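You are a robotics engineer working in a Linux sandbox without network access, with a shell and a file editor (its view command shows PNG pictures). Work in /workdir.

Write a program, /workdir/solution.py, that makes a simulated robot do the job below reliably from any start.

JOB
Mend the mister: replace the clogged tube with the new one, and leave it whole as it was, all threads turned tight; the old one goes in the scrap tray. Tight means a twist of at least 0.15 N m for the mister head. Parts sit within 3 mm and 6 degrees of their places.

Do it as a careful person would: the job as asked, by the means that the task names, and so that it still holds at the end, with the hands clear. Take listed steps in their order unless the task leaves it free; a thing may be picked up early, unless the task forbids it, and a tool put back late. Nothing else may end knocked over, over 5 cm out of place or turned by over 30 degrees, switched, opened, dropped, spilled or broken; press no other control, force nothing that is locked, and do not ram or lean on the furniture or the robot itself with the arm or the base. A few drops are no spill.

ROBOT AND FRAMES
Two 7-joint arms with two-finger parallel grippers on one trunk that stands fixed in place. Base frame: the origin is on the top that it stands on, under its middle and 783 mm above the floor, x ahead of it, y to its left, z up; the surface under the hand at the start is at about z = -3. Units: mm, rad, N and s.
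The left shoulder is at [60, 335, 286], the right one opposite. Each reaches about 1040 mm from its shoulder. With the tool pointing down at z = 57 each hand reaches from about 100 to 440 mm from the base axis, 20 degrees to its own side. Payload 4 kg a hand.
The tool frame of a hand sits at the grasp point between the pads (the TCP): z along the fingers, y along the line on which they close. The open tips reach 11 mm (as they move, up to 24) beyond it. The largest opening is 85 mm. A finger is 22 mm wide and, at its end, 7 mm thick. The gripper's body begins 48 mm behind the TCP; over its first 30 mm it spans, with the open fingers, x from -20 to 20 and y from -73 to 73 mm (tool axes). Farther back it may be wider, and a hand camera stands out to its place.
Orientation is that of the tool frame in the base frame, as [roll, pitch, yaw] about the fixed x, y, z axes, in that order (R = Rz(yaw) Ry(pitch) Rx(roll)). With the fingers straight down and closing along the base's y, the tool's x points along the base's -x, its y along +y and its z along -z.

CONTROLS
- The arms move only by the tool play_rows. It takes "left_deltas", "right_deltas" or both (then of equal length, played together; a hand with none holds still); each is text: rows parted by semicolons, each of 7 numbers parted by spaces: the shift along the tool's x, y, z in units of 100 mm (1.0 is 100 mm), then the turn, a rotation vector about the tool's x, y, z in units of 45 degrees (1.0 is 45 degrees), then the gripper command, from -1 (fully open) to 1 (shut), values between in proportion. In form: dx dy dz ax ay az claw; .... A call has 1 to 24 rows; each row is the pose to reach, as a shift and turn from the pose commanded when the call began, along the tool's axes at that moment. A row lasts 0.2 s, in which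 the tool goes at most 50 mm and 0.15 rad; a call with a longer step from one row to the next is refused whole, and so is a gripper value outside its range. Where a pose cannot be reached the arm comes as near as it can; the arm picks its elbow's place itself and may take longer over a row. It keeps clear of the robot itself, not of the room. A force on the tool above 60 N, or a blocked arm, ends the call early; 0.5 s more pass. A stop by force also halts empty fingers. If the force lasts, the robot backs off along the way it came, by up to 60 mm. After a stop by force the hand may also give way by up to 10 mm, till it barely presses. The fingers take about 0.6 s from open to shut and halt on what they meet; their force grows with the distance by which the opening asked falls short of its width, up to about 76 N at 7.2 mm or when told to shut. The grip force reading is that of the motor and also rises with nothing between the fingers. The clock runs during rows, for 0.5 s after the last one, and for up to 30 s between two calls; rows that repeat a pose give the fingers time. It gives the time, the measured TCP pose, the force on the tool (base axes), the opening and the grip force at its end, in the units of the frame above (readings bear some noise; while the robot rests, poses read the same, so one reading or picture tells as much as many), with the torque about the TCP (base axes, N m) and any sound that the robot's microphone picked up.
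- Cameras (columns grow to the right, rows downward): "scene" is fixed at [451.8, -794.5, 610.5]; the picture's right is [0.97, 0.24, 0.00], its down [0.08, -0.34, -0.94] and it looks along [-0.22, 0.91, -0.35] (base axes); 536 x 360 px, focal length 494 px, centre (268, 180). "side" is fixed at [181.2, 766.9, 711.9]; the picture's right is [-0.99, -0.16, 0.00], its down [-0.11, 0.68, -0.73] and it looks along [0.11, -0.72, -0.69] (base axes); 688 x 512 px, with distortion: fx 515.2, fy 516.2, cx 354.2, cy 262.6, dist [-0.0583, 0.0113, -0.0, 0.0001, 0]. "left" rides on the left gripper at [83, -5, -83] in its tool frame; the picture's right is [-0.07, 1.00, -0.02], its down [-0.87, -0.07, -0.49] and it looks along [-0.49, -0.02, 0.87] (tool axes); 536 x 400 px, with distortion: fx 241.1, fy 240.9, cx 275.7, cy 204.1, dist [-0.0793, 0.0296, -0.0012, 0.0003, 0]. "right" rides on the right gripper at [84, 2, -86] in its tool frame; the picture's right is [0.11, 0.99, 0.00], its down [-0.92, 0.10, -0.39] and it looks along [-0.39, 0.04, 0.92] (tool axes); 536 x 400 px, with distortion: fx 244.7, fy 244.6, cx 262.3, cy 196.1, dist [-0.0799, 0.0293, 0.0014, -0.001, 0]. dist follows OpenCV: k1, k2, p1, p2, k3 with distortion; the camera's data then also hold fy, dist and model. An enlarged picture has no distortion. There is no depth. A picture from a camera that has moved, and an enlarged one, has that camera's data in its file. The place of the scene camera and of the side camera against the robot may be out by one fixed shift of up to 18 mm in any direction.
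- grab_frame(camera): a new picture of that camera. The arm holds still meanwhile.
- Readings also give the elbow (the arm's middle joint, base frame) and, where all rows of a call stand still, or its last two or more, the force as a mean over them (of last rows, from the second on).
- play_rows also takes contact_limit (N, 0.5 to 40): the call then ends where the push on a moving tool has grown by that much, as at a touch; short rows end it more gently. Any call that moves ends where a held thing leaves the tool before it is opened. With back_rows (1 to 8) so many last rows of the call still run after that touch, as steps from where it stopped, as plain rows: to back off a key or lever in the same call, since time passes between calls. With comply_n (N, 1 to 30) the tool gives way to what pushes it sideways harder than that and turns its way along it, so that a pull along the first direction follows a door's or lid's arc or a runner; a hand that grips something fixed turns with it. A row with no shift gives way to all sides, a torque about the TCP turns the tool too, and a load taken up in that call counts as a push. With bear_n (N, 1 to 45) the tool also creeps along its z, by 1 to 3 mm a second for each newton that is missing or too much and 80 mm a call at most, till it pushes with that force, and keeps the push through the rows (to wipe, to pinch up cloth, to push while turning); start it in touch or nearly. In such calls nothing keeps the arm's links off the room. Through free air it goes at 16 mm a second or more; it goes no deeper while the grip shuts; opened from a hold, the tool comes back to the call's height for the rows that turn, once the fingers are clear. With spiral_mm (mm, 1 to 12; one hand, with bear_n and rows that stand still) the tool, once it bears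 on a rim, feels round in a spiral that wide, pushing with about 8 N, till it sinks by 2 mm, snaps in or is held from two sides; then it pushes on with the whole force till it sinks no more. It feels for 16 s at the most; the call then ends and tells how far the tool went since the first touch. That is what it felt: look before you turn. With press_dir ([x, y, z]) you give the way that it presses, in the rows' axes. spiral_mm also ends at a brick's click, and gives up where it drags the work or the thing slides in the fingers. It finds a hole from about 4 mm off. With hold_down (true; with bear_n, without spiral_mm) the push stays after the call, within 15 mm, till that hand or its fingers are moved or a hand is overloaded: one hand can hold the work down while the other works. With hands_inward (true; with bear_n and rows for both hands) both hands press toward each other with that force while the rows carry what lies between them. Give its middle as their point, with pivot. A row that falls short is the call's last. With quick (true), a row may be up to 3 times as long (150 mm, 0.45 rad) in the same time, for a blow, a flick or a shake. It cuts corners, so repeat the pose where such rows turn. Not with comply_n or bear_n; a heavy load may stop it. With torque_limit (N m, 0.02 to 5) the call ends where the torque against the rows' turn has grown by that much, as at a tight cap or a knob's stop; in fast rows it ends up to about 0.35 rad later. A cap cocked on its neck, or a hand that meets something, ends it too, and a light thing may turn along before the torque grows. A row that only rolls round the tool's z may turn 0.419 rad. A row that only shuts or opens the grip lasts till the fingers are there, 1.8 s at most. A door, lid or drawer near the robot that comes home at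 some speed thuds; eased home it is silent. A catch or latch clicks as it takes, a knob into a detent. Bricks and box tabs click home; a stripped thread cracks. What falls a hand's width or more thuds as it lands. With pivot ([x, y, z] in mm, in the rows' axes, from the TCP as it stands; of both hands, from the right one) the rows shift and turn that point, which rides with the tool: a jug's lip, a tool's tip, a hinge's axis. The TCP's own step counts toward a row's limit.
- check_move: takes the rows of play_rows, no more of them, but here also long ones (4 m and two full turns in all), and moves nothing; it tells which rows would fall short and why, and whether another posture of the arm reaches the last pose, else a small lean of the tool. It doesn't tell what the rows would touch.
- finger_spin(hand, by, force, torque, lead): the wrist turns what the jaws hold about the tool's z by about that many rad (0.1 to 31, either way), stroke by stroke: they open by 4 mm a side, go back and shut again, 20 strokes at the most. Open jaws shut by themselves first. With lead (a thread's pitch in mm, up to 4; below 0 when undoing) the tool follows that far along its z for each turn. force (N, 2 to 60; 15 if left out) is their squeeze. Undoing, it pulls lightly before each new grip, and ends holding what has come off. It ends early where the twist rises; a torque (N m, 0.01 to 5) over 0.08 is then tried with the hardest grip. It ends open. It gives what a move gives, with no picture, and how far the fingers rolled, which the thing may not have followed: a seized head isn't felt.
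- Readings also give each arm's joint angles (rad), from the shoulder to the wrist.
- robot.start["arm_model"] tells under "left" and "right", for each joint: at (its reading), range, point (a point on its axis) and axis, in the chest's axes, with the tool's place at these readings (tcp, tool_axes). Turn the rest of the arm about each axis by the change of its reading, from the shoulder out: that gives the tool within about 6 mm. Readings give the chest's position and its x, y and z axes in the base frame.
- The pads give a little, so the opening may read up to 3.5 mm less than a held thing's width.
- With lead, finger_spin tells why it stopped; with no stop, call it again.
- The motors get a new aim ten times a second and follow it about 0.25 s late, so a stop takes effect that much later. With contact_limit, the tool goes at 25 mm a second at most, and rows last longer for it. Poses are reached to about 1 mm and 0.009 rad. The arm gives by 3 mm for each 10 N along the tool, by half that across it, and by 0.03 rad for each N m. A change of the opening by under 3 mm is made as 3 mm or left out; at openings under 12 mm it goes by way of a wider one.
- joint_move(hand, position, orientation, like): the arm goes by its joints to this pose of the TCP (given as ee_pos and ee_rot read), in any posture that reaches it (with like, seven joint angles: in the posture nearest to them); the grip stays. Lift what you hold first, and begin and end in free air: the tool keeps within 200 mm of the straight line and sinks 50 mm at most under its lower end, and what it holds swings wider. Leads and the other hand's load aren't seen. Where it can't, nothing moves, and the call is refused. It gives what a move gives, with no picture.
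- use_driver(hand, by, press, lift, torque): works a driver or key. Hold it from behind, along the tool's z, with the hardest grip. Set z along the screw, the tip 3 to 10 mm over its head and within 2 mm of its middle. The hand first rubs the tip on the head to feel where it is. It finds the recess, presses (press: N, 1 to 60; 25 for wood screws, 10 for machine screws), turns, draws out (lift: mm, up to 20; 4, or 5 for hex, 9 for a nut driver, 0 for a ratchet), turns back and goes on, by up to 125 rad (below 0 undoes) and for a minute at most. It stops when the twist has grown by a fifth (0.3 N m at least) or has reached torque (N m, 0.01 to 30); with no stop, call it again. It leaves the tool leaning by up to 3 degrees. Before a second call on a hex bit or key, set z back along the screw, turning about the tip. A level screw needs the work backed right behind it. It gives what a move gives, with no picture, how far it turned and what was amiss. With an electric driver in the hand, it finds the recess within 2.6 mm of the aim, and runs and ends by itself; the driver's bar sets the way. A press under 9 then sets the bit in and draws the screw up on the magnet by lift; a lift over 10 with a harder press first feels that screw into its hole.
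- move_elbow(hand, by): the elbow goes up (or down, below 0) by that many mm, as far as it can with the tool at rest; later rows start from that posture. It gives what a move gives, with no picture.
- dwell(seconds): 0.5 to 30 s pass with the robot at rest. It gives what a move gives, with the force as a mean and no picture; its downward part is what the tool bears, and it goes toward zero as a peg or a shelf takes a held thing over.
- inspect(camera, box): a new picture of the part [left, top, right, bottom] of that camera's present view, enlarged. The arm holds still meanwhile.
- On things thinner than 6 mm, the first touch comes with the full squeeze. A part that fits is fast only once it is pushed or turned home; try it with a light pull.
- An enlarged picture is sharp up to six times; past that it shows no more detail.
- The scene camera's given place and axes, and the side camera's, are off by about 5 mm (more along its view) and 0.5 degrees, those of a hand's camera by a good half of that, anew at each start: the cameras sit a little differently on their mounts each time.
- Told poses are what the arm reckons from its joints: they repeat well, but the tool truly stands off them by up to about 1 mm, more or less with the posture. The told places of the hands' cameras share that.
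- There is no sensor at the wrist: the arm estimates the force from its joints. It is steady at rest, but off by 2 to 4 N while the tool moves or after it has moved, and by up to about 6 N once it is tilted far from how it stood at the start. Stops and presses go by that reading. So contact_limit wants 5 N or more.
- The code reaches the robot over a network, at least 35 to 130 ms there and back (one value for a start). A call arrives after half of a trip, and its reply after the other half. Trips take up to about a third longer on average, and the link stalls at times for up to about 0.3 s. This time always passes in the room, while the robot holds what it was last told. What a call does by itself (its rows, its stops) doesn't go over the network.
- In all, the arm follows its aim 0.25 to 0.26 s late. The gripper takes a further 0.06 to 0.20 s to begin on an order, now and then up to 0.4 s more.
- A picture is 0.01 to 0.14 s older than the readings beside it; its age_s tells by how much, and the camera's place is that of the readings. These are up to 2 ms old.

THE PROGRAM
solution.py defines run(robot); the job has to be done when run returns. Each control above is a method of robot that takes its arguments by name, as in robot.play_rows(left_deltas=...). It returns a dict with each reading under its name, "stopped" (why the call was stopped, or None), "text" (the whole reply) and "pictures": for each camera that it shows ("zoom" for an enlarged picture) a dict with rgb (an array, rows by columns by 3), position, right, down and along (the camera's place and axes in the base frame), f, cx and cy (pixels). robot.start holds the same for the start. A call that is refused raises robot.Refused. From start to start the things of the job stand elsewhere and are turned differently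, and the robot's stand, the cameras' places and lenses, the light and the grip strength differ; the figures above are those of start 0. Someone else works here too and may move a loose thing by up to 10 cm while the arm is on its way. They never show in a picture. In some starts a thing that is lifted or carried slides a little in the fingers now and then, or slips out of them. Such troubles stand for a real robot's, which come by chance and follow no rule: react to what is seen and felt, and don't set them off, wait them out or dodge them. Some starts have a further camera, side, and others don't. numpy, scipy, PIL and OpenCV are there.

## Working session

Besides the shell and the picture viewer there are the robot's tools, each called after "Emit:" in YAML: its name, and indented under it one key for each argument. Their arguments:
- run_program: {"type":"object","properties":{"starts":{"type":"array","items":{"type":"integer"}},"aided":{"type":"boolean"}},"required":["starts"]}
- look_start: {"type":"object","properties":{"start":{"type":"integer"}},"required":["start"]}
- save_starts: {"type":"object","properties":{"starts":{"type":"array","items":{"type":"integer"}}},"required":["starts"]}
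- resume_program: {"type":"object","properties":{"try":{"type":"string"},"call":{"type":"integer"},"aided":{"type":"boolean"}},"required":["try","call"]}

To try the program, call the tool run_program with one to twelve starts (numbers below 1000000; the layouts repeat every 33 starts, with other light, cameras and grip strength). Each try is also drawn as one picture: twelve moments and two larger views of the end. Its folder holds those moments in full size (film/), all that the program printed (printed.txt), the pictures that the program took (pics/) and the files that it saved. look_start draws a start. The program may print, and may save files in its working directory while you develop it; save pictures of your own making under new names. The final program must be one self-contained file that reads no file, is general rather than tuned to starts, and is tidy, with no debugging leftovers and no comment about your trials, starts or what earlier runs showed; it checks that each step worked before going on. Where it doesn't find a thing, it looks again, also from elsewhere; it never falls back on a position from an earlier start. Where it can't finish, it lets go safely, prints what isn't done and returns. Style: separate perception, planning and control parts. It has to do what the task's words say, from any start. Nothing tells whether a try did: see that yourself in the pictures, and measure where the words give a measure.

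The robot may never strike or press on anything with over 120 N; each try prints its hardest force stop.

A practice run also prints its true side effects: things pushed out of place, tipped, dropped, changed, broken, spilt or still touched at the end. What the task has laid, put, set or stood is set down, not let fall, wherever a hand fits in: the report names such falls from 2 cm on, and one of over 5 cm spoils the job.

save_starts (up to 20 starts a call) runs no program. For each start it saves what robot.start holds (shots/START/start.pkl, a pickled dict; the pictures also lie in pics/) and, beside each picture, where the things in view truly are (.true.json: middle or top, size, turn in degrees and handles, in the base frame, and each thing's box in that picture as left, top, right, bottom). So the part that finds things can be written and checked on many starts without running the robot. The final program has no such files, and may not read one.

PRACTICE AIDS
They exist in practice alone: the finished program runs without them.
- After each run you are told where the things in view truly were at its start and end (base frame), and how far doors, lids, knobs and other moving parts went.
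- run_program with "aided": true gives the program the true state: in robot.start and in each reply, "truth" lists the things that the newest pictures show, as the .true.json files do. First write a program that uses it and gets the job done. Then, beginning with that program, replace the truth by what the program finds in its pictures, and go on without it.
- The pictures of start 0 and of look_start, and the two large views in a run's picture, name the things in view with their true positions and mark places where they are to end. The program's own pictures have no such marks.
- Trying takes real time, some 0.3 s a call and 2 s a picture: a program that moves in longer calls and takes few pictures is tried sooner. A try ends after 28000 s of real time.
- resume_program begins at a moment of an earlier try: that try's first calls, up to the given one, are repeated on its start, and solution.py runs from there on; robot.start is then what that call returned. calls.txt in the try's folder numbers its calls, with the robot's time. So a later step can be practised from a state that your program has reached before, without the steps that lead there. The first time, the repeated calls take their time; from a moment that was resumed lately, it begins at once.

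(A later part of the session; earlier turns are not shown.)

```bash
cd /workdir && cat src/2_perception.py
```

```text
# ================================================================ perception

# The ranges of warmth, greenness and lightness of each colour, as logarithms against white.
COLOURS = {"white": ((-0.25, 0.12), (-0.04, 0.07), (-0.9, 9)),
           "green": ((-0.7, 0.15), (0.28, 9), (-9, 9)),
           "red": ((0.55, 9), (-9, -0.22), (-9, 9)),
           "tan": ((0.25, 0.9), (0, 0.22), (-1.4, 9)),
           "brown": ((0.25, 0.9), (-0.08, 0.16), (-2.2, 0)),
           "blue": ((-9, -0.8), (-0.1, 0.25), (-1.2, 9))}
COLOUR_SLACK = np.float32([0.12, 0.06, 0.3])
LEAST_EVIDENCE, CLEAR_EVIDENCE = 0.22, 0.38
TABLE_GRID = np.array(list(product(range(20, 660, 4), range(-260, 800, 4), [0.0])))


def tones(rgb):
    red, green, blue = np.moveaxis(np.log(rgb + 8), -1, 0)
    return np.stack([red - blue, green - (red + blue) / 2, (red + green + blue) / 3], -1)


def white_point(rgb):
    """The tone of a picture's light, nearly grey parts."""
    samples, white = tones(rgb[::4, ::4]).reshape(-1, 3), np.zeros(3)
    for slack in (0.35, 0.25, 0.15, 0.15):
        cast = (samples - white)[:, :2] / (slack, slack / 2)
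        white = np.average(samples, 0, np.exp(2 * samples[:, 2] - (cast ** 2).sum(1) / 2))
    return np.float32(white)


class View:
    """One picture from a hand's camera, in which points of the base frame can be looked up."""

    def __init__(self, picture, tool, balls):
        self.rgb = cv2.GaussianBlur(np.float32(picture["rgb"]), (0, 0), 0.7)
        self.eye, self.tool = np.array(picture["position"], float), tool
        self.axes = np.array([picture[axis] for axis in ("right", "down", "along")], float)
        self.focal = np.array([picture["f"], picture.get("fy", picture["f"])])
        self.centre = np.array([picture["cx"], picture["cy"]]) - 0.5
        self.distortion = picture.get("dist", np.zeros(5))
        self.white = np.zeros(3)
        self.balls = balls[np.linalg.norm(balls[:, :3] - self.eye, axis=1) > balls[:, 3] + 15]

    def calibrate(self, error, white):
        self.eye, self.white = self.eye + self.tool[:3, :3] @ error, np.float32(white)

    def pixels(self, points):
        """Where the points show, and which of them lie within the picture."""
        x, y, depth = np.moveaxis((points - self.eye) @ self.axes.T, -1, 0)
        x, y = (np.clip(value / np.maximum(depth, 1), -3, 3) for value in (x, y))
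        (k1, k2, p1, p2, k3), r2 = self.distortion, x * x + y * y
        radial = 1 + r2 * (k1 + r2 * (k2 + r2 * k3)) + 2 * (p1 * y + p2 * x)
        pixels = self.centre + self.focal * np.stack([x * radial + p2 * r2, y * radial + p1 * r2], -1)
        return pixels, (depth > 10) & (r2 < 4) & ((pixels > 1) & (pixels + 2 < self.rgb.shape[1::-1])).all(-1)

    def colours(self, points):
        """The colours seen at a table of points, and which of the points lie within the picture."""
        pixels, within = self.pixels(points)
        return cv2.remap(self.rgb, np.float32(pixels), None, cv2.INTER_LINEAR, borderMode=cv2.BORDER_REPLICATE), within

    def likeness(self, rgb, ranges):
        """From 0 to 1: how well colours of this picture lie within ranges of tone."""
        tone, ranges = tones(rgb) - self.white, np.float32(ranges)
        return np.exp(-(tone - np.clip(tone, ranges[..., 0], ranges[..., 1])) ** 2 @ COLOUR_SLACK ** -2 / 2)

    def border(self, inner, outer, ranges):
        """How clearly each inner point shows a thing's colour, and the outer point that goes with it something else."""
        (inside, within), (outside, _) = self.colours(inner), self.colours(outer)
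        contrast = 5 * np.linalg.norm(inside - outside, axis=-1) / (inside.mean(-1) + 40)
        return within * edge_strength(contrast, self.likeness(inside, ranges), self.likeness(outside, ranges))

    def entry(self, planes, points):
        """Where the lines of sight to the points enter a solid, as shares of their lengths; infinite where they miss it."""
        closing = (points - self.eye) @ planes[:, :3].T + 1e-9
        share = -(planes @ (*self.eye, 1)) / closing
        first, last = np.where(closing < 0, share, 0).max(1), np.where(closing > 0, share, np.inf).min(1)
        return np.where(first < last, first, np.inf)

    def sees(self, points, solids):
        """Which of the points lie within the picture, and behind neither a hand nor one of the solids."""
        rays, centres = points - self.eye, self.balls[:, :3] - self.eye
        along = unit(rays) @ centres.T
        overlap = along ** 2 + (self.balls[:, 3] + 1.5) ** 2 - (centres ** 2).sum(1)
        blocked = (overlap > 0) & (along > 0) & (along - np.sqrt(np.abs(overlap)) < np.linalg.norm(rays, axis=1)[:, None])
        seen = self.pixels(points)[1] & ~blocked.any(1)
        for planes in solids:
            seen[seen] = self.entry(planes, points[seen]) > 1
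        return seen


def mounting_error(view, opening):
    """How far a hand's camera sits from its told place, in tool axes, found from the light sides of the finger pads."""
    inner, outer, near, far = 1.2, 7.5, 2.5, 37.5
    marks = [(y, back, outward, 0, y == inner or back > 14)
             for back in np.linspace(6, 35, 15) for y, outward in ((inner, -1), (outer, 1))]
    marks += [(y, back, 0, outward, False)
              for y in np.linspace(inner + 1, outer - 1, 8) for back, outward in ((near, 1.8), (far, -1.3))]
    marks = np.array([(11, side * (opening / 2 + y), finger_reach(opening) - back, 0, side * dy, dz, darker)
                      for y, back, dy, dz, darker in marks for side in (-1, 1)])
    points, outward, darker_outside = marks[:, :3], marks[:, 3:6], marks[:, 6] > 0
    error, grid = np.zeros(3), np.array(list(product(range(-8, 9), repeat=3)))
    for step, span in ((1.1, 1.0), (0.25, 0.5), (0.06, 0.4)):
        errors = error + grid * step
        inside, outside = (np.log(view.colours(place(view.tool, points + way * outward - errors[:, None]))[0].mean(-1) + 15)
                           for way in (-span, span))
        contrast = np.where(darker_outside, inside - outside, np.abs(inside - outside))
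        error = errors[np.tanh(contrast / 0.4).sum(1).argmax()]
    return error


def outline(thing, view, others=None):
    """The points of a thing's outline, with their outward normals, colours and weights; long straight runs weigh less.

    Given the solids of the other things, only those points that the view shows.
    """
    parts, solids, turn = [], thing.solids(), thing.pose[:3, :3]
    eye = (view.eye - thing.position) @ turn / thing.scale
    for piece in thing.shape.pieces:
        facing = [((piece.points - eye) * normal).sum(1) for normal in piece.normals]
        rim = facing[0] * facing[1] < 0
        points = place(thing.pose, piece.points[rim] * thing.scale)
        normals = np.cross(piece.tangents[rim] @ turn.T, unit(points - view.eye))
        normals *= np.sign((normals @ turn * sum(piece.normals)[rim]).sum(1, keepdims=True))
        beside = points + 0.8 * unit(normals)
        seen = (np.linalg.norm(normals, axis=1) > 0.1) & (others is None or view.sees(beside, others))
        for other, planes in zip(thing.shape.pieces, solids):
            if other is not piece:
                seen &= view.entry(planes, beside) > (9 if other.colour == piece.colour else 1)
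        parts.append((points[seen], normals[seen], np.tile(COLOURS[piece.colour], (seen.sum(), 1, 1))))
    points, normals, colours = (np.concatenate(part) for part in zip(*parts))
    lengths, normals = 1.5 * np.linalg.norm(normals, axis=1), unit(normals)
    heights = normals @ points.T
    in_line = (normals @ normals.T > 0.97) & (np.abs(heights - np.diag(heights)[:, None]) < 1.5)
    return points, normals, colours, lengths / np.sqrt(1 + in_line @ lengths / 8)


def edge_strength(contrast, inside, outside):
    """From 0 to 1: how like a thing's edge a step of this contrast is, given how its two sides match the thing's colour."""
    return contrast ** 2 / (contrast ** 2 + 1) * (0.2 + 0.8 * inside) * (1 - 0.5 * outside)


def edges_across(view, points, normals, colours, pixel, reach):
    """The four likeliest edges along each normal: how far out they lie, in mm, and how like that colour's edge they are."""
    step = np.maximum(0.7 * pixel, reach / 18)[:, None]
    line = points[:, None] + (step * np.arange(-21, 22))[..., None] * normals[:, None]
    aside = np.cross(normals, unit(points - view.eye))[:, None] * pixel[:, None, None]
    rgb, within = (np.mean(part, 0) for part in zip(*(view.colours(line + k * aside) for k in (-1.3, 0, 1.3))))
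    like = view.likeness(rgb, colours[:, None])
    change = np.linalg.norm(rgb[:, 3:-1] - rgb[:, 1:-3], axis=-1)
    before, here, after = change[:, :-2], change[:, 1:-1], change[:, 2:]
    inside, outside = np.maximum(like[:, :-6], like[:, 1:-5]), np.minimum(like[:, 5:-1], like[:, 6:])
    strength = edge_strength(12 * here / (rgb[:, 3:-3].mean(-1) + 40), inside, outside)
    strength *= (here > before) & (here >= after) & (within[:, 3:-3] == 1)
    places = step * (np.arange(-18, 19) + np.clip((after - before) / np.maximum(2 * here - before - after, 1e-6), -1, 1) / 2)
    best = np.argsort(-strength * np.exp(-(places / reach[:, None]) ** 2), axis=1)[:, :4]
    return np.take_along_axis(places, best, 1), np.take_along_axis(strength, best, 1)


class Guess(Thing):
    """A pose that a thing may have, to be fitted to the pictures.

    `doubt` gives the spreads of three shifts, three turns (in degrees) and the scale, about the `pivot` frame.
    After the fit, `support` is the share of the outline that lies on fitting edges, and `seen` its length in pixels.
    """

    def __init__(self, thing, where, doubt, pivot=None):
        super().__init__(thing.name, thing.shape, thing.scale, where)
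        self.pivot = pose(self.balls(where)[:, :3].mean(0)) if pivot is None else pivot
        self.doubt = np.array([*doubt[:3], *np.radians(doubt[3:6]), *[doubt[6]] * np.size(thing.scale)])
        self.support = self.seen = 0.0

    @property
    def evidence(self):
        """The support, less what so short an outline might have by chance."""
        return self.support - 1.5 / np.sqrt(self.seen + 1)

    def measure(self, views, others, state, share):
        """For the outline's points: their rates of change with the state, their edges, their pixel sizes and lengths."""
        parts, count = [], len(self.doubt)
        for k, view in enumerate(views):
            points, normals, colours, lengths = outline(self, view, others)
            if len(points) < 5:
                continue
            pixel = (points - view.eye) @ view.axes[2] / view.focal[0]
            stretch = (normals @ self.pose[:3, :3]) * ((points - self.position) @ self.pose[:3, :3])
            moves = [normals @ self.pivot[:3, :3], np.cross(points - self.pivot[:3, 3], normals) @ self.pivot[:3, :3],
                     stretch if np.ndim(self.scale) else stretch.sum(1, keepdims=True)]
            rates, own = np.zeros((len(points), len(state))), slice(count + 3 * k, count + 3 * k + 3)
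            rates[:, :count] = np.hstack(moves) * self.doubt
            rates[:, own] = normals * (0.3 + 0.005 * np.linalg.norm(points.mean(0) - view.tool[:3, 3]))
            points = points + normals * (rates[:, own] @ state[own])[:, None]
            reach = np.maximum(2.5 * share * np.linalg.norm(rates, axis=1), 3 * pixel + 1)
            parts.append((rates, *edges_across(view, points, normals, colours, pixel, reach), pixel, lengths, reach))
        return [np.concatenate(part) for part in zip(*parts)]

    def fit(self, views, others):
        """Move to where the outline best lies on edges.  Each view may be off by a little, too."""
        state, random = np.zeros(len(self.doubt) + 3 * len(views)), np.random.default_rng(0)
        for share in (1, 0.4, 0.15, 0):
            measured = self.measure(views, others, state, share)
            if not measured:
                self.support = self.seen = 0.0
                return self
            rates, places, strengths, pixel, lengths, reach = measured
            sharp = np.hypot(0.9 * pixel, 0.5)
            weights = lengths / sharp

            def matches(steps, blur):
                misses = (places - (steps @ rates.T)[..., None]) / blur[:, None]
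                return strengths / (1 + misses ** 2 / 4) ** 2

            def ranked(steps, blur):
                return steps[np.argsort(((state + steps) ** 2).sum(1) / 2 - 0.3 * matches(steps, blur).max(-1) @ weights)]

            steps = random.normal(0, 1, (300 if share else 1, len(state))) * share * (np.arange(len(state)) < len(self.doubt))
            steps = np.vstack([0 * state, ranked(steps * rates.any(0), np.maximum(sharp, reach / 8))[:6]])
            for blur in np.maximum(sharp, np.outer([1 / 8, 1 / 8, 1 / 12, 1 / 16, 0, 0], reach)):
                found = matches(steps, blur)
                targets = np.take_along_axis(places[None], found.argmax(-1)[..., None], -1)
                pulls = rates.T * (0.3 * found.max(-1) * weights / blur ** 2)[:, None]
                steps = np.linalg.solve(pulls @ rates + np.eye(len(state)), pulls @ targets - state[:, None])[..., 0]
            step = ranked(steps, sharp)[0]
            state += step
            change = step[:len(self.doubt)] * self.doubt
            self.pose = self.pivot @ pose(change[:3], change[3:6]) @ np.linalg.inv(self.pivot) @ self.pose
            self.pivot = self.pivot @ pose(change[:3])
            self.scale = self.scale * (1 + change[6:].reshape(np.shape(self.scale)))
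            self.support, self.seen = np.average(matches(step, 1.3 * sharp).max(-1), weights=weights), weights.sum()
        self.state = state
        return self


def search_table(thing, turn, table, view, others):
    """The few likeliest poses of a thing that rests anywhere on the table, turned like this and then any way round."""
    shape, mark = thing.shape, thing.shape.mark
    rest = turn @ pose(-mark.middle * thing.scale)
    spots = TABLE_GRID + Z * (table - place(rest, shape.corners * thing.scale)[:, 2].min())
    spots = spots[view.sees(spots, [])]
    yaws = [0.0]
    if tilt_of(turn) or not shape.round:
        yaws = np.arange(72) * TURN / 72
        ring = lathe((np.ptp(place(turn, mark.corners), axis=0)[:2].min() / 2 + 9, 0))[::2]
        salience = view.border(spots[:, None], spots[:, None] + ring, COLOURS[mark.colour]).mean(1)
        spots = spots[np.argsort(-salience)[:4000]]
        spots = spots[view.sees(spots, others)][:2000]
    rays = spots - view.eye
    bearings = np.tile(np.eye(4), (len(spots), 1, 1))
    bearings[:, :3] = np.dstack([Rotation.from_rotvec(np.outer(azimuth_of(rays.T), Z)).as_matrix(), spots])
    slants = np.round(np.arccos(-unit(rays)[:, 2]) / 0.2)
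    scores, poses = [np.zeros(0)], [np.zeros((0, 4, 4))]
    for slant, yaw in product(np.unique(slants), yaws):
        alike = bearings[slants == slant] @ pose(turn=Z * yaw) @ rest
        typical = alike[np.argsort(np.linalg.norm(rays[slants == slant], axis=1))[len(alike) // 2]]
        points, normals, colours, weights = outline(Thing(thing.name, shape, thing.scale, typical), view)
        run = weights.cumsum()
        some = np.searchsorted(run, np.linspace(0, run[-1], 48))
        inner, outer = (place(alike @ np.linalg.inv(typical), (points + out * normals)[some]) for out in (-2.5, 4))
        scores.append(view.border(inner, outer, colours[some]).mean(1))
        poses.append(alike)
    chosen = []
    for where in np.concatenate(poses)[np.argsort(-np.concatenate(scores))[:600]]:
        if len(chosen) < 3 and all(cdist(thing.balls(where), thing.balls(other)).min(1).max() > 20 for other in chosen):
            chosen.append(where)
    return chosen


class Eyes:
    """Keeps the scene up to date from the cameras of the two hands."""

    def __init__(self, link, scene, left, right):
        self.link, self.scene, self.hands = link, scene, (left, right)
        self.calibrations = {left: [], right: []}
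        self.views, self.readings, self.found = [], None, {}

    def look(self):
        """Take new pictures, unless nothing has been done since the last ones."""
        if self.readings is self.link.readings:
            return
        self.views, self.found = [], {}
        balls = np.vstack([hand.balls for hand in self.hands])
        for hand, calibrations in self.calibrations.items():
            view = View(self.link.call("grab_frame", camera=hand.side)["pictures"][hand.side], hand.pose, balls)
            if hand.width > 80 or not calibrations:
                calibrations.append([mounting_error(view, hand.width), white_point(view.rgb)])
            view.calibrate(*np.median(calibrations, 0))
            self.views.append(view)
        self.readings = self.link.readings

    def riders(self, stand):
        """The things that stand on, or lie in, the bottle, holder or tray."""
        scene = self.scene
        parts = [part for part in scene.known() if part in scene.parts and part is not self.hands[0].held]
        if stand.pose is None or stand in scene.parts:
            return []
        return [part for part in parts if (scene.in_tray(part) if stand is scene.tray else scene.on_axis(part, stand))]

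    def solids_but(self, *things):
        return [planes for other in self.scene.known() if other not in (*things, self.scene.tray) for planes in other.solids()]

    def best_of(self, thing, guesses):
        """Fit the guesses, each with the thing's riders moved along, and give the best."""
        riders = self.riders(thing)
        others = self.solids_but(thing, *riders)
        for guess in guesses:
            back = thing.pose @ np.linalg.inv(guess.pose) if riders else None
            guess.fit(self.views, others + [planes @ back for rider in riders for planes in rider.solids()])
        return max(guesses + [Guess(thing, np.eye(4), np.zeros(7))], key=lambda guess: guess.evidence)

    def believe(self, thing, guess):
        for rider in self.riders(thing):
            rider.pose = guess.pose @ np.linalg.inv(thing.pose) @ rider.pose
        thing.pose, thing.scale = guess.pose, guess.scale
        for hand in self.hands:
            if hand.held is thing:
                hand.take(thing)
        if thing is self.scene.bottle:
            self.scene.scale = float(guess.scale)
            if not self.hands[1].held:
                self.scene.table = guess.position[2]

    def expected(self, thing):
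        """Guesses for a thing where it was, and where it belongs."""
        scene, guesses = self.scene, []
        if thing is self.hands[1].held:
            return [Guess(thing, thing.pose, (2, 2, 3, 1.5, 1.5, 0, 0.003), thing.at_height(BOTTLE_WALL_TOP))]
        if thing.pose is not None:
            tilt = 3 if thing in scene.parts else 0
            guesses.append(Guess(thing, thing.pose, (4, 4, 2.5, tilt, tilt, 6, 0.015 * (thing is scene.bottle))))
        for stand, seat in scene.seats(thing):
            turned = spins(stand.at_height(seat + 1), 1 if thing.shape.round else 15)
            guesses += [Guess(thing, where, (1.5, 1.5, 3.5, 2, 2, 8, 0), stand.at_height(NECK_TOP)) for where in turned]
        return guesses

    def elsewhere(self, thing):
        """Guesses for a thing anywhere on the table."""
        size = 0.04 if thing.pose is None and thing in (self.scene.bottle, self.scene.tray) else 0
        others = self.solids_but(thing, *self.riders(thing))
        return [Guess(thing, where, (6, 6, 4 if size else 2.5, *[6 * bool(tilt_of(turn))] * 2, 8, size))
                for turn in thing.shape.rests for where in search_table(thing, turn, self.scene.table, self.views[0], others)]

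    def find(self, thing, wanted):
        """Find a thing in the present pictures.  One that isn't wanted is searched for only if it has plainly gone."""
        if not self.found.get(thing, False) and (wanted or thing not in self.found):
            guesses = self.expected(thing)
            guess = self.best_of(thing, guesses[:1])
            if guess.evidence < CLEAR_EVIDENCE or thing.pose is None:
                gone = guess.seen > 100 and guess.support < 0.3
                if wanted or gone:
                    guess = max(guess, self.best_of(thing, guesses[1:]), key=lambda guess: guess.evidence)
                if (wanted or gone) and guess.evidence < CLEAR_EVIDENCE and thing is not self.hands[1].held:
                    other = self.best_of(thing, self.elsewhere(thing))
                    if other.evidence > max(guess.evidence, LEAST_EVIDENCE) + 0.05:
                        guess = other
            self.found[thing] = guess.evidence > (LEAST_EVIDENCE if wanted else CLEAR_EVIDENCE)
            if self.found[thing]:
                self.believe(thing, guess)
        return self.found[thing]

    def locate(self, thing):
        """Look for a thing, and see to it that the others still stand where they did.  Tells whether it was found."""
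        self.look()
        for other in self.scene.known():
            if other is not thing and other is not self.hands[0].held and other not in self.scene.tubes:
                self.find(other, wanted=False)
        return self.find(thing, wanted=True)

    def check_grasp(self, hand):
        """See how the held thing sits between the pads; it may have slid along them."""
        self.look()
        thing, pads = hand.held, hand.pose @ pose(Z * (finger_reach(hand.width) - 8))
        guess = self.best_of(thing, [Guess(thing, pads @ pose(turn=Y * slip) @ np.linalg.inv(pads) @ thing.pose,
                                           (3, 0.7, 3, 1.5, 6, 1.5, 0), pads) for slip in (0, -0.25, 0.25, -0.5, 0.5)])
        if guess.evidence > LEAST_EVIDENCE:
            self.believe(thing, guess)

    def map_table(self):
        """Note the spots among the things of the job, and how far each is from being bare and dark."""
        self.look()
        scene, view = self.scene, self.views[0]
        far, side = np.max([thing.position[:2] for thing in scene.known()], 0)
        spots = np.array(list(product(np.arange(130, far + 50, 15), np.arange(scene.bottle.position[1], side + 15, 15), [scene.table])))
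        around = spots[:, None] + lathe((20, 0), (45, 0))[::3]
        hidden = ~view.sees(around.reshape(-1, 3), self.solids_but()).reshape(len(spots), -1)
        light = view.likeness(view.colours(around)[0], ((-9, 9), (-9, 9), (-0.2, 9)))
        scene.spots, scene.spot_flaws = spots, np.where(hidden, 0.5, light).mean(1)
```

```bash
cd /workdir && cat src/3_planning.py
```

```text
# ================================================================== planning

LOW_CLUTTER, TALL_CLUTTER, UNSEEN_HEIGHT = 30.0, 100.0, 205.0
WANTED_GAP, TRAVEL_GAP = 25.0, 15.0
HOVER, LAY_OPENING = 65.0, 24.0
ROW_JOINT_STEP = 0.18  # a joint keeps up with this much in a row; beyond it the elbow swings out instead
LOOKOUT = np.array([290.0, 260.0, 0.0])


class Arm:
    """The kinematics of one arm.  All methods work on stacks of postures."""

    def __init__(self, start, side):
        model = start["arm_model"][side]
        chest = frame(start["chest position"], *np.array(start["chest axes"])[1:])
        self.zero = np.array(model["at"])
        self.low, self.high = np.array(model["range"]).T
        self.points = place(chest, np.array(model["point"]))
        self.axes = unit(np.array(model["axis"]) @ chest[:3, :3].T)
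        tool_turn = Rotation.from_matrix(np.array(model["tool_axes"]).T).as_rotvec()
        self.tool = chest @ pose(model["tcp"], tool_turn)
        self.skews = [np.cross(np.eye(3), axis) for axis in self.axes]
        self.shoulder = self.points[1]
        self.column = np.array([(*self.points[0, :2], z, 52) for z in range(15, 230, 30)] + [(*self.shoulder, 72)])

    def forward(self, q):
        """The tool poses, and a point on each joint's axis, and the axes."""
        moved = np.tile(np.eye(4), (len(q), 1, 1))
        points, axes = [], []
        for angle, point, axis, skew in zip((q - self.zero).T[..., None, None], self.points, self.axes, self.skews):
            points.append(moved[:, :3, :3] @ point + moved[:, :3, 3])
            axes.append(moved[:, :3, :3] @ axis)
            moved[:, :3, :3] = moved[:, :3, :3] @ (np.eye(3) + np.sin(angle) * skew + (1 - np.cos(angle)) * (skew @ skew))
            moved[:, :3, 3] = points[-1] - moved[:, :3, :3] @ point
        return moved @ self.tool, np.stack(points, 1), np.stack(axes, 1)

    def solve(self, goals, q, steps, free=np.ones(7)):
        """Least-motion steps toward the goals; gives the postures and which of them got there."""
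        for _ in range(steps):
            tools, points, axes = self.forward(q)
            turns = Rotation.from_matrix(goals[:, :3, :3] @ tools[:, :3, :3].transpose(0, 2, 1)).as_rotvec()
            error = np.hstack([(goals[:, :3, 3] - tools[:, :3, 3]) / 300, turns])
            rates = np.concatenate([np.cross(axes, tools[:, None, :3, 3] - points) / 300, axes], 2) * free[:, None]
            step = (rates @ np.linalg.solve(rates.transpose(0, 2, 1) @ rates + 1e-3 * np.eye(6), error[..., None]))[..., 0]
            q = q + step / np.maximum(1, np.abs(step).max(1, keepdims=True) / 0.6)
        return q, np.linalg.norm(error, axis=1) < 4e-3

    def margin(self, q):
        """How far each joint is from the nearer end of its range."""
        return np.minimum(q - self.low, self.high - q)

    def postures(self, goals):
        """Elbow-up postures that reach the goals, and the index of the goal that each one reaches."""
        wrists = goals[:, :3, 3] - goals[:, :3, 2] * np.linalg.norm(self.tool[:3, 3] - self.points[5])
        heading = azimuth_of((wrists - self.shoulder).T) * self.axes[0, 2]
        q = np.tile([0, 0.6, 0, 1.8, 0, 0.8, 0], (len(goals), 1))
        q[:, 0] = heading
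        held_swing = np.array([1, 1, 0, 1, 1, 1, 1.0])
        turned = self.forward(q)[0]
        turned[:, :3, :3] = goals[:, :3, :3]
        turned[:, :3, 3] = self.forward(q)[1][:, 5] + goals[:, :3, 3] - wrists
        q = self.solve(turned, q, 10, np.array([0, 0, 0, 0, 1, 1, 1.0]))[0]
        q = self.solve(goals, q, 8, held_swing)[0]
        flipped = q * [1, 1, 1, 1, 1, -1, 1] + [0, 0, 0, 0, np.pi, 0, np.pi]
        q = np.vstack([wrist + swing * np.eye(7)[2] for wrist in (q, flipped) for swing in (0, -0.3, 0.3, -0.7, 0.7)])
        index = np.arange(len(q)) % len(goals)
        q, reached = self.solve(goals[index], q, 8, held_swing)
        q = (q + np.pi) % TURN - np.pi
        reached &= self.margin(q).min(1) > 0.01
        return q[reached], index[reached]

    def follow(self, q, routes):
        """The postures that rows take from q along the routes, and which routes can be followed."""
        trail, possible = [], np.ones(len(q), bool)
        for goals in routes.transpose(1, 0, 2, 3):
            q, reached = self.solve(goals, q, 4)
            possible &= reached & (self.margin(q).min(1) > 0.01)
            trail.append(q)
        return np.stack(trail, 1), possible

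    def links(self, points):
        """Ball centres along the upper arm and the forearm."""
        upper = np.linspace(points[:, 1], points[:, 3], 9, axis=1)[:, 1:]
        return upper, np.linspace(points[:, 3], points[:, 5], 8, axis=1)[:, 1:]


class Room:
    """The space that the arms may use: over the table, around the things of the job."""

    MAST = np.array([(0, 0, 30, 55), (0, 0, 85, 55), (55, 0, 110, 38), (-60, 0, 110, 40)]
                    + [(30 - 0.24 * z, 0, z, 30) for z in range(150, 800, 50)], float)

    def __init__(self, scene, left_start):
        self.scene, self.unseen, self.far = scene, UNSEEN_HEIGHT, np.inf
        self.left_corner = np.array([170, max(left_start[1, 3], LOOKOUT[1]) + 130])
        self.right_corner = np.array([0.0, 0.0])

    def enclose(self):
        """Bound the space by the things: a wall, furniture at the left or piles at the right may stand just beyond."""
        scene, self.unseen = self.scene, -np.inf
        bottle, tray = scene.bottle.position, scene.tray.balls(scene.tray.pose)
        self.far = max(thing.position[0] for thing in scene.known()) + 270
        self.left_corner = np.array([min(170, tray[:, 0].mean()), max(tray[:, 1].max() + 35, scene.holder.position[1] + 75)])
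        self.right_corner = np.array([max(360, bottle[0] + 55), bottle[1] - 175])

    def admit(self, thing):
        """Widen the space to a thing that now stands near or beyond its bounds."""
        if (thing.position[:2] > self.left_corner - (0, 60)).all():
            self.left_corner[1] = thing.position[1] + 60

    def gaps(self, centres, radii, floor):
        """The least gaps of stacks of balls to the table and to the three bounds."""
        x, y, z = np.moveaxis(centres, -1, 0)
        height = z - self.scene.table
        below = height - np.maximum(floor, self.unseen)
        left = box_distance([self.left_corner[0] - x, self.left_corner[1] - y])
        right = box_distance([self.right_corner[0] - x, y - self.right_corner[1], height - TALL_CLUTTER])
        return [(gap - radii).min(1) for gap in (below, right, left, self.far - x)]


def box_distance(outside):
    """The signed distance from a box, given how far a point lies outside each of its faces."""
    return np.linalg.norm(np.maximum(outside, 0), axis=0) + np.minimum(np.max(outside, axis=0), 0)


class Planner:
    """Chooses poses and ways for one hand, with its load, while all else stands still."""

    def __init__(self, room, hand, other, opening=None, ignore=(), load=None):
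        self.room, self.arm, self.q = room, hand.arm, hand.q
        opening = hand.width if opening is None else opening
        thing, grasp = load or (hand.held, hand.grasp)
        low = [finger_balls(opening)] + ([thing.balls(grasp)] if thing else [])
        self.balls = np.vstack([gripper_balls(opening)] + low)
        self.floor = np.where(np.arange(len(self.balls)) < len(gripper_balls(opening)), LOW_CLUTTER, -8.0)
        links = np.hstack(other.arm.links(other.arm.forward(other.q[None])[1]))[0]
        groups = [np.vstack([other.balls, np.column_stack([links, np.full(len(links), 50)])]),
                  np.vstack([Room.MAST, hand.arm.column, other.arm.column])]
        groups += [t.balls(t.pose) for t in room.scene.known() if t is not thing and t not in ignore]
        self.groups = groups

    def ball_gaps(self, centres, radii, floor, groups):
        gaps = self.room.gaps(centres, radii, floor)
        for group in groups:
            nearest = [(cdist(part, group[:, :3]) - group[:, 3]).min(1)
                       for part in np.array_split(centres.reshape(-1, 3), 1 + centres.size // 12000)]
            gaps.append((np.concatenate(nearest).reshape(len(centres), -1) - radii).min(1))
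        return np.stack(gaps, 1)

    def hand_gaps(self, tools):
        """For each tool pose, the hand's gap to each kind of obstacle."""
        return self.ball_gaps(place(tools, self.balls[:, :3]), self.balls[:, 3], self.floor, self.groups)

    def link_gaps(self, q):
        """For each posture, the gaps of the arm's links to the obstacles and to its own hand."""
        tools, points, _ = self.arm.forward(q)
        upper, fore = self.arm.links(points)
        balls = self.balls[self.balls[:, 3] > 4]
        own = np.linalg.norm(place(tools, balls[:, :3])[:, None] - upper[:, :5, None], axis=-1) - balls[:, 3] - 50
        return np.hstack([self.ball_gaps(fore, 48, LOW_CLUTTER, self.groups),
                          self.ball_gaps(upper, 50, TALL_CLUTTER, self.groups[:1]), own.min((1, 2))[:, None]])

    def gaps(self, q):
        return np.hstack([self.hand_gaps(self.arm.forward(q)[0]), self.link_gaps(q)])

    @staticmethod
    def crowding(gaps, count):
        """The cost of the narrowest gaps along each of so many routes; infinite for a collision."""
        gaps = gaps.reshape(count, -1, gaps.shape[1]).min(1)
        cost = 6 * (np.maximum(0, 1 - gaps / WANTED_GAP) ** 3).sum(1)
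        return np.where(gaps.min(1) > 0, cost, np.inf)

    def rate(self, choices, wrist=None, most=80):
        """The whole cost of each (route of tool poses, cost) choice, and the best posture in which to begin it.

        `wrist` is a wish for the angle of the last joint.
        """
        routes = np.array([with_stages(route) for route, _ in choices])
        base = [cost for _, cost in choices] + self.crowding(self.hand_gaps(routes.reshape(-1, 4, 4)), len(routes))
        costs, postures = np.full(len(routes), np.inf), np.zeros((len(routes), 7))
        order = np.argsort(base)[:np.isfinite(base).sum()]
        for first in range(0, len(order), most):
            batch = order[first:first + most]
            if base[batch[0]] > costs.min():
                break
            q, index = self.arm.postures(routes[batch, 0])
            near, reached = self.arm.solve(routes[batch, 0], np.tile(self.q, (len(batch), 1)), 4)
            q, index = np.vstack([q, near[reached]]), np.concatenate([batch[index], batch[reached]])
            if not len(q):
                continue
            trail, possible = self.arm.follow(q, routes[index])
            cost = base[index] + self.crowding(self.link_gaps(trail.reshape(-1, 7)), len(q))
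            cost += 3 * (np.maximum(0, 1 - self.arm.margin(trail).min(1) / 0.3) ** 2).sum(1)
            cost += 1.2 * (trail[..., 2] ** 2).max(1) + np.abs(q - self.q) @ [0.3, 0.3, 0.3, 0.3, 0.3, 0.3, 0.1]
            if wrist is not None:
                cost += 0.8 * np.abs(q[:, 6] - wrist)
            for k in np.flatnonzero(possible):
                if cost[k] < costs[index[k]]:
                    costs[index[k]], postures[index[k]] = cost[k], q[k]
        return costs, postures

    def best(self, choices, wrist=None):
        """The few best routes that differ in posture, each with the posture in which to begin it."""
        choices = list(choices)
        if choices:
            costs, postures = self.rate(choices, wrist)
            for _ in range(3):
                k = costs.argmin()
                if np.isfinite(costs[k]):
                    yield np.array(choices[k][0]), postures[k]
                costs[np.abs(postures - postures[k]).max(1) < 0.5] = np.inf

    def gaps_to_keep(self, goal):
        """The gaps to keep on a way to the goal: the travel gap, or less where its ends have less."""
        return np.minimum(TRAVEL_GAP, self.gaps(np.array([self.q, goal])).min(0) - 2)

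    def detours(self, goal, count, spread):
        """Random postures between the present one and the goal, with the tool raised and drawn to the middle."""
        random = np.random.default_rng(count + int(np.abs(self.q).sum() * 1e3))
        share = np.clip(random.uniform(-0.2, 1.2, (count, 1)), 0, 1)
        q = self.q + (goal - self.q) * share + random.normal(0, spread, (count, 7)) * random.uniform(0, 1, (count, 1))
        tools = self.arm.forward(q)[0]
        middle = LOOKOUT + Z * (self.room.scene.table + 370) + random.normal(0, 70, (count, 3))
        return self.arm.solve(shifted(tools, (middle - tools[:, :3, 3]) * random.uniform(0, 1, (count, 3))), q, 5)[0]

    def way(self, goal):
        """Postures from the present one to the goal, with a clear joint move between each two, or None."""
        keep = self.gaps_to_keep(goal)
        for count, spread in ((0, 0), (80, 0.3), (160, 0.7), (240, 1.2)):
            nodes = np.array([self.q, goal])
            if count:
                extra = self.detours(goal, count, spread)
                nodes = np.vstack([nodes, extra[(self.arm.margin(extra).min(1) > 0.08) & (self.gaps(extra) > keep + 3).all(1)]])
            lengths = cdist(nodes, nodes, w=[1, 2, 1, 1.5, 0.7, 0.7, 0.15]) ** (1 + spread) + 0.3
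            checked = set()
            for _ in range(250):
                distance, previous = dijkstra(lengths, indices=1, return_predecessors=True)
                if np.isinf(distance[0]):
                    break
                chain = [0]
                while chain[-1] != 1:
                    chain.append(previous[chain[-1]])
                for a, b in zip(chain, chain[1:]):
                    if (a, b) not in checked and not (self.gaps(joint_line(nodes[a], nodes[b], 0.06)) > keep).all():
                        lengths[a, b] = lengths[b, a] = 0
                        break
                    checked.add((a, b))
                else:
                    return nodes[chain]
        return None

    def as_rows(self, way, route):
        """The way as tool poses for rows, or None where rows would leave the arm worse placed for the route."""
        dense = np.vstack([joint_line(a, b, 0.01) for a, b in zip(way, way[1:])])
        tools = self.arm.forward(dense)[0]
        rows = [tools[0]]
        for tool, following in zip(tools[1:], tools[2:]):
            distance, angle = apart(rows[-1], following)
            if distance > 32 or angle > 0.12:
                rows.append(tool)
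        rows = np.array(rows[1:] + [tools[-1]])
        (trail,), (possible,) = self.arm.follow(self.q[None], rows[None])
        ends = np.array([way[-1], trail[-1]])
        (meant, onward), _ = self.arm.follow(ends, np.array([with_stages(route)] * 2))
        margin = np.minimum(0.2, self.arm.margin(np.vstack([way, meant])).min(0) - 0.02)
        roomy = (self.arm.margin(np.vstack([trail, onward])) > margin).all()
        alike = np.abs(trail[-1] - way[-1]).max() < 0.15
        smooth = np.abs(np.diff(np.vstack([self.q, trail]), axis=0)).max() < ROW_JOINT_STEP
        clear = (self.gaps(trail) > self.gaps_to_keep(way[-1]) - 2).all()
        return rows if possible and roomy and alike and smooth and clear else None


def joint_line(start, end, step):
    return np.linspace(start, end, 2 + int(np.abs(end - start).max() / step))


def with_stages(route):
    """A route with two more poses between each two of its own."""
    legs = [(start, *offset(start, end)) for start, end in zip(route, route[1:])]
    return [route[0]] + [start @ pose(shift * k / 3, turn * k / 3) for start, shift, turn in legs for k in (1, 2, 3)]


def stroke(start, sense):
    """The further poses of half a turn about a pose's own z; none where the sense is 0."""
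    return [start @ pose(turn=Z * sense * angle) for angle in (np.pi / 2, np.pi) if sense]


def for_tool(choices, grasp):
    """The choices that a function gives for a thing held in this grasp, as routes of the tool."""
    return [(np.array(route) @ np.linalg.inv(grasp), cost) for route, cost in choices(grasp)]


def backed(tool, distance):
    return tool @ pose(-Z * distance)


def spins(where, count):
    """A pose turned about its own z in so many even steps."""
    return [where @ pose(turn=Z * TURN * k / count) for k in range(count)]


def right_lookout(table):
    """Choices for the right hand to look along the table, ready to go for the bottle."""
    return [([pointing((300, y, table + 305), np.radians(100), np.radians(25))], -y / 100) for y in (-40, -90, -140)]


def lookouts(thing, table, load):
    """Sets of choices for the left hand to look down on where a thing was, and on the table around."""
    centre = LOOKOUT if thing.pose is None else thing.position * (1, 1, 0)
    sets = []
    for shift, height in (((0, 0), 335), ((0, 110), 335), ((-70, 0), 290), ((0, -130), 335), ((90, 0), 290)):
        spot = centre + (*shift, table + height + (60 if load else 0))
        sets.append([([pointing(spot + near * unit(LOOKOUT - centre), azimuth, np.pi / 2)], 4 * abs(azimuth) + near / 20)
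                     for azimuth in np.radians(np.arange(-90, 91, 30)) for near in (0, 50, 100)])
    return sets


def bottle_grips(bottle):
    """Side grips on the bottle, so nearly level that the nozzle can swing past the hand's camera."""
    height = min(74, BOTTLE_WALL_TOP * bottle.scale - 3)
    for azimuth, dip in product(np.radians(np.arange(55, 141, 5)), np.radians([12, 14, 16])):
        if 6 + 80 * np.cos(dip) - 100 * np.sin(dip) > min(NOZZLE_REACH * bottle.scale + 7, 63):
            grip = pointing(bottle.position + Z * height - 6 * level(azimuth), azimuth, dip)
            yield [shifted(grip, 8 * Z - HOVER * level(azimuth)), grip], abs(backed(grip, 300)[0, 3] - 240) / 100 + 10 * dip


def shroud_grips(head, sense):
    """The two grips from above on the head's flat sides, over its axis, and the stroke that is to follow."""
    for side in (-1, 1):
        grip = head.pose @ frame(Z * ((HEAD_HEIGHT - 21) * head.scale + finger_reach(HEAD_WIDTH)), side * Y, -Z)
        yield [backed(grip, HOVER), grip, *stroke(grip, sense)], 0.0


def parking_places(scene):
    """Routes for the head down onto bare table, away from where the hand has still to work."""
    others = np.vstack([thing.balls(thing.pose)[:, :2] for thing in (scene.holder, scene.tray)])
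    spots = scene.spots
    room = cdist(spots[:, :2], others).min(1)
    from_bottle = np.linalg.norm(spots - scene.bottle.position, axis=1)
    costs = (np.maximum(0, 170 - room) / 45) ** 2 + (np.maximum(0, 110 - from_bottle) / 25) ** 2 + from_bottle / 150
    costs += 4 * scene.spot_flaws
    for k in np.argsort(costs)[:120]:
        for stand in spins(pose(spots[k]), 8):
            yield [shifted(stand, 45 * Z), stand], costs[k]


def stub_grip(tube, lean):
    """A grip on a tube's stub, as a tool pose in its frame; a positive lean turns the camera toward its tip."""
    along = -Z * np.cos(lean) - X * np.sin(lean)
    tips = Z * (FLANGE_TOP * tube.scale + 3.0 + 11 * abs(np.sin(lean))) - X * 5 * np.sin(lean)
    return frame(tips - along * finger_reach(2 * STUB_RADIUS), -Y, along)


def tube_picks(tube, leans):
    """Routes that take a standing or lying tube by its stub and lift it clear."""
    standing = tilt_of(tube.pose) < 0.5
    lift = tube.pose[:3, 2] * (NECK_TOP - TUBE_SEAT + 18) * tube.scale if standing else Z * HOVER
    for spin, (lean, cost) in product(spins(tube.pose, 24), leans.items()):
        grip = spin @ stub_grip(tube, lean)
        if np.isfinite(cost) and grip[2, 2] < -0.35:
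            yield [backed(grip, HOVER), grip, shifted(grip, lift)], cost


def tray_lays(tray, tube, grasp):
    """Routes for a tube down into the tray, tip first and nearly level, with the hand above it."""
    room, length = TRAY_SIZE[0] * tray.scale[0] - 2 * TRAY_WALL, TUBE_LENGTH * tube.scale
    hand_up = pose(turn=-Z * azimuth_of(-grasp[2, :3]))
    for end, slope, roll in product((0, np.pi), np.radians([5, 8, 11, 14, 18]), np.radians([0, -15, 15, -30, 30])):
        heading = level(azimuth_of(tray.pose[:3, 0]) + end)
        tip = tray.position - heading * (room / 2 - min(10, (room - length) / 2))
        tip += Z * (TRAY_FLOOR + FILTER_RADIUS * tube.scale + 2)
        lay = frame(tip, np.cross(heading, Z), heading * np.cos(slope) + Z * np.sin(slope)) @ pose(turn=Z * roll) @ hand_up
        yield [shifted(lay, HOVER * Z), lay], 60 * slope ** 2 + abs(roll)


def insertions(bottle, seat, above, sense=0):
    """Routes down the bottle's axis from one nominal height to another, any way round, and the stroke that follows."""
    for start, end in zip(spins(bottle.at_height(above), 24), spins(bottle.at_height(seat), 24)):
        yield [start, end, *stroke(end, -sense)], 0.0
```

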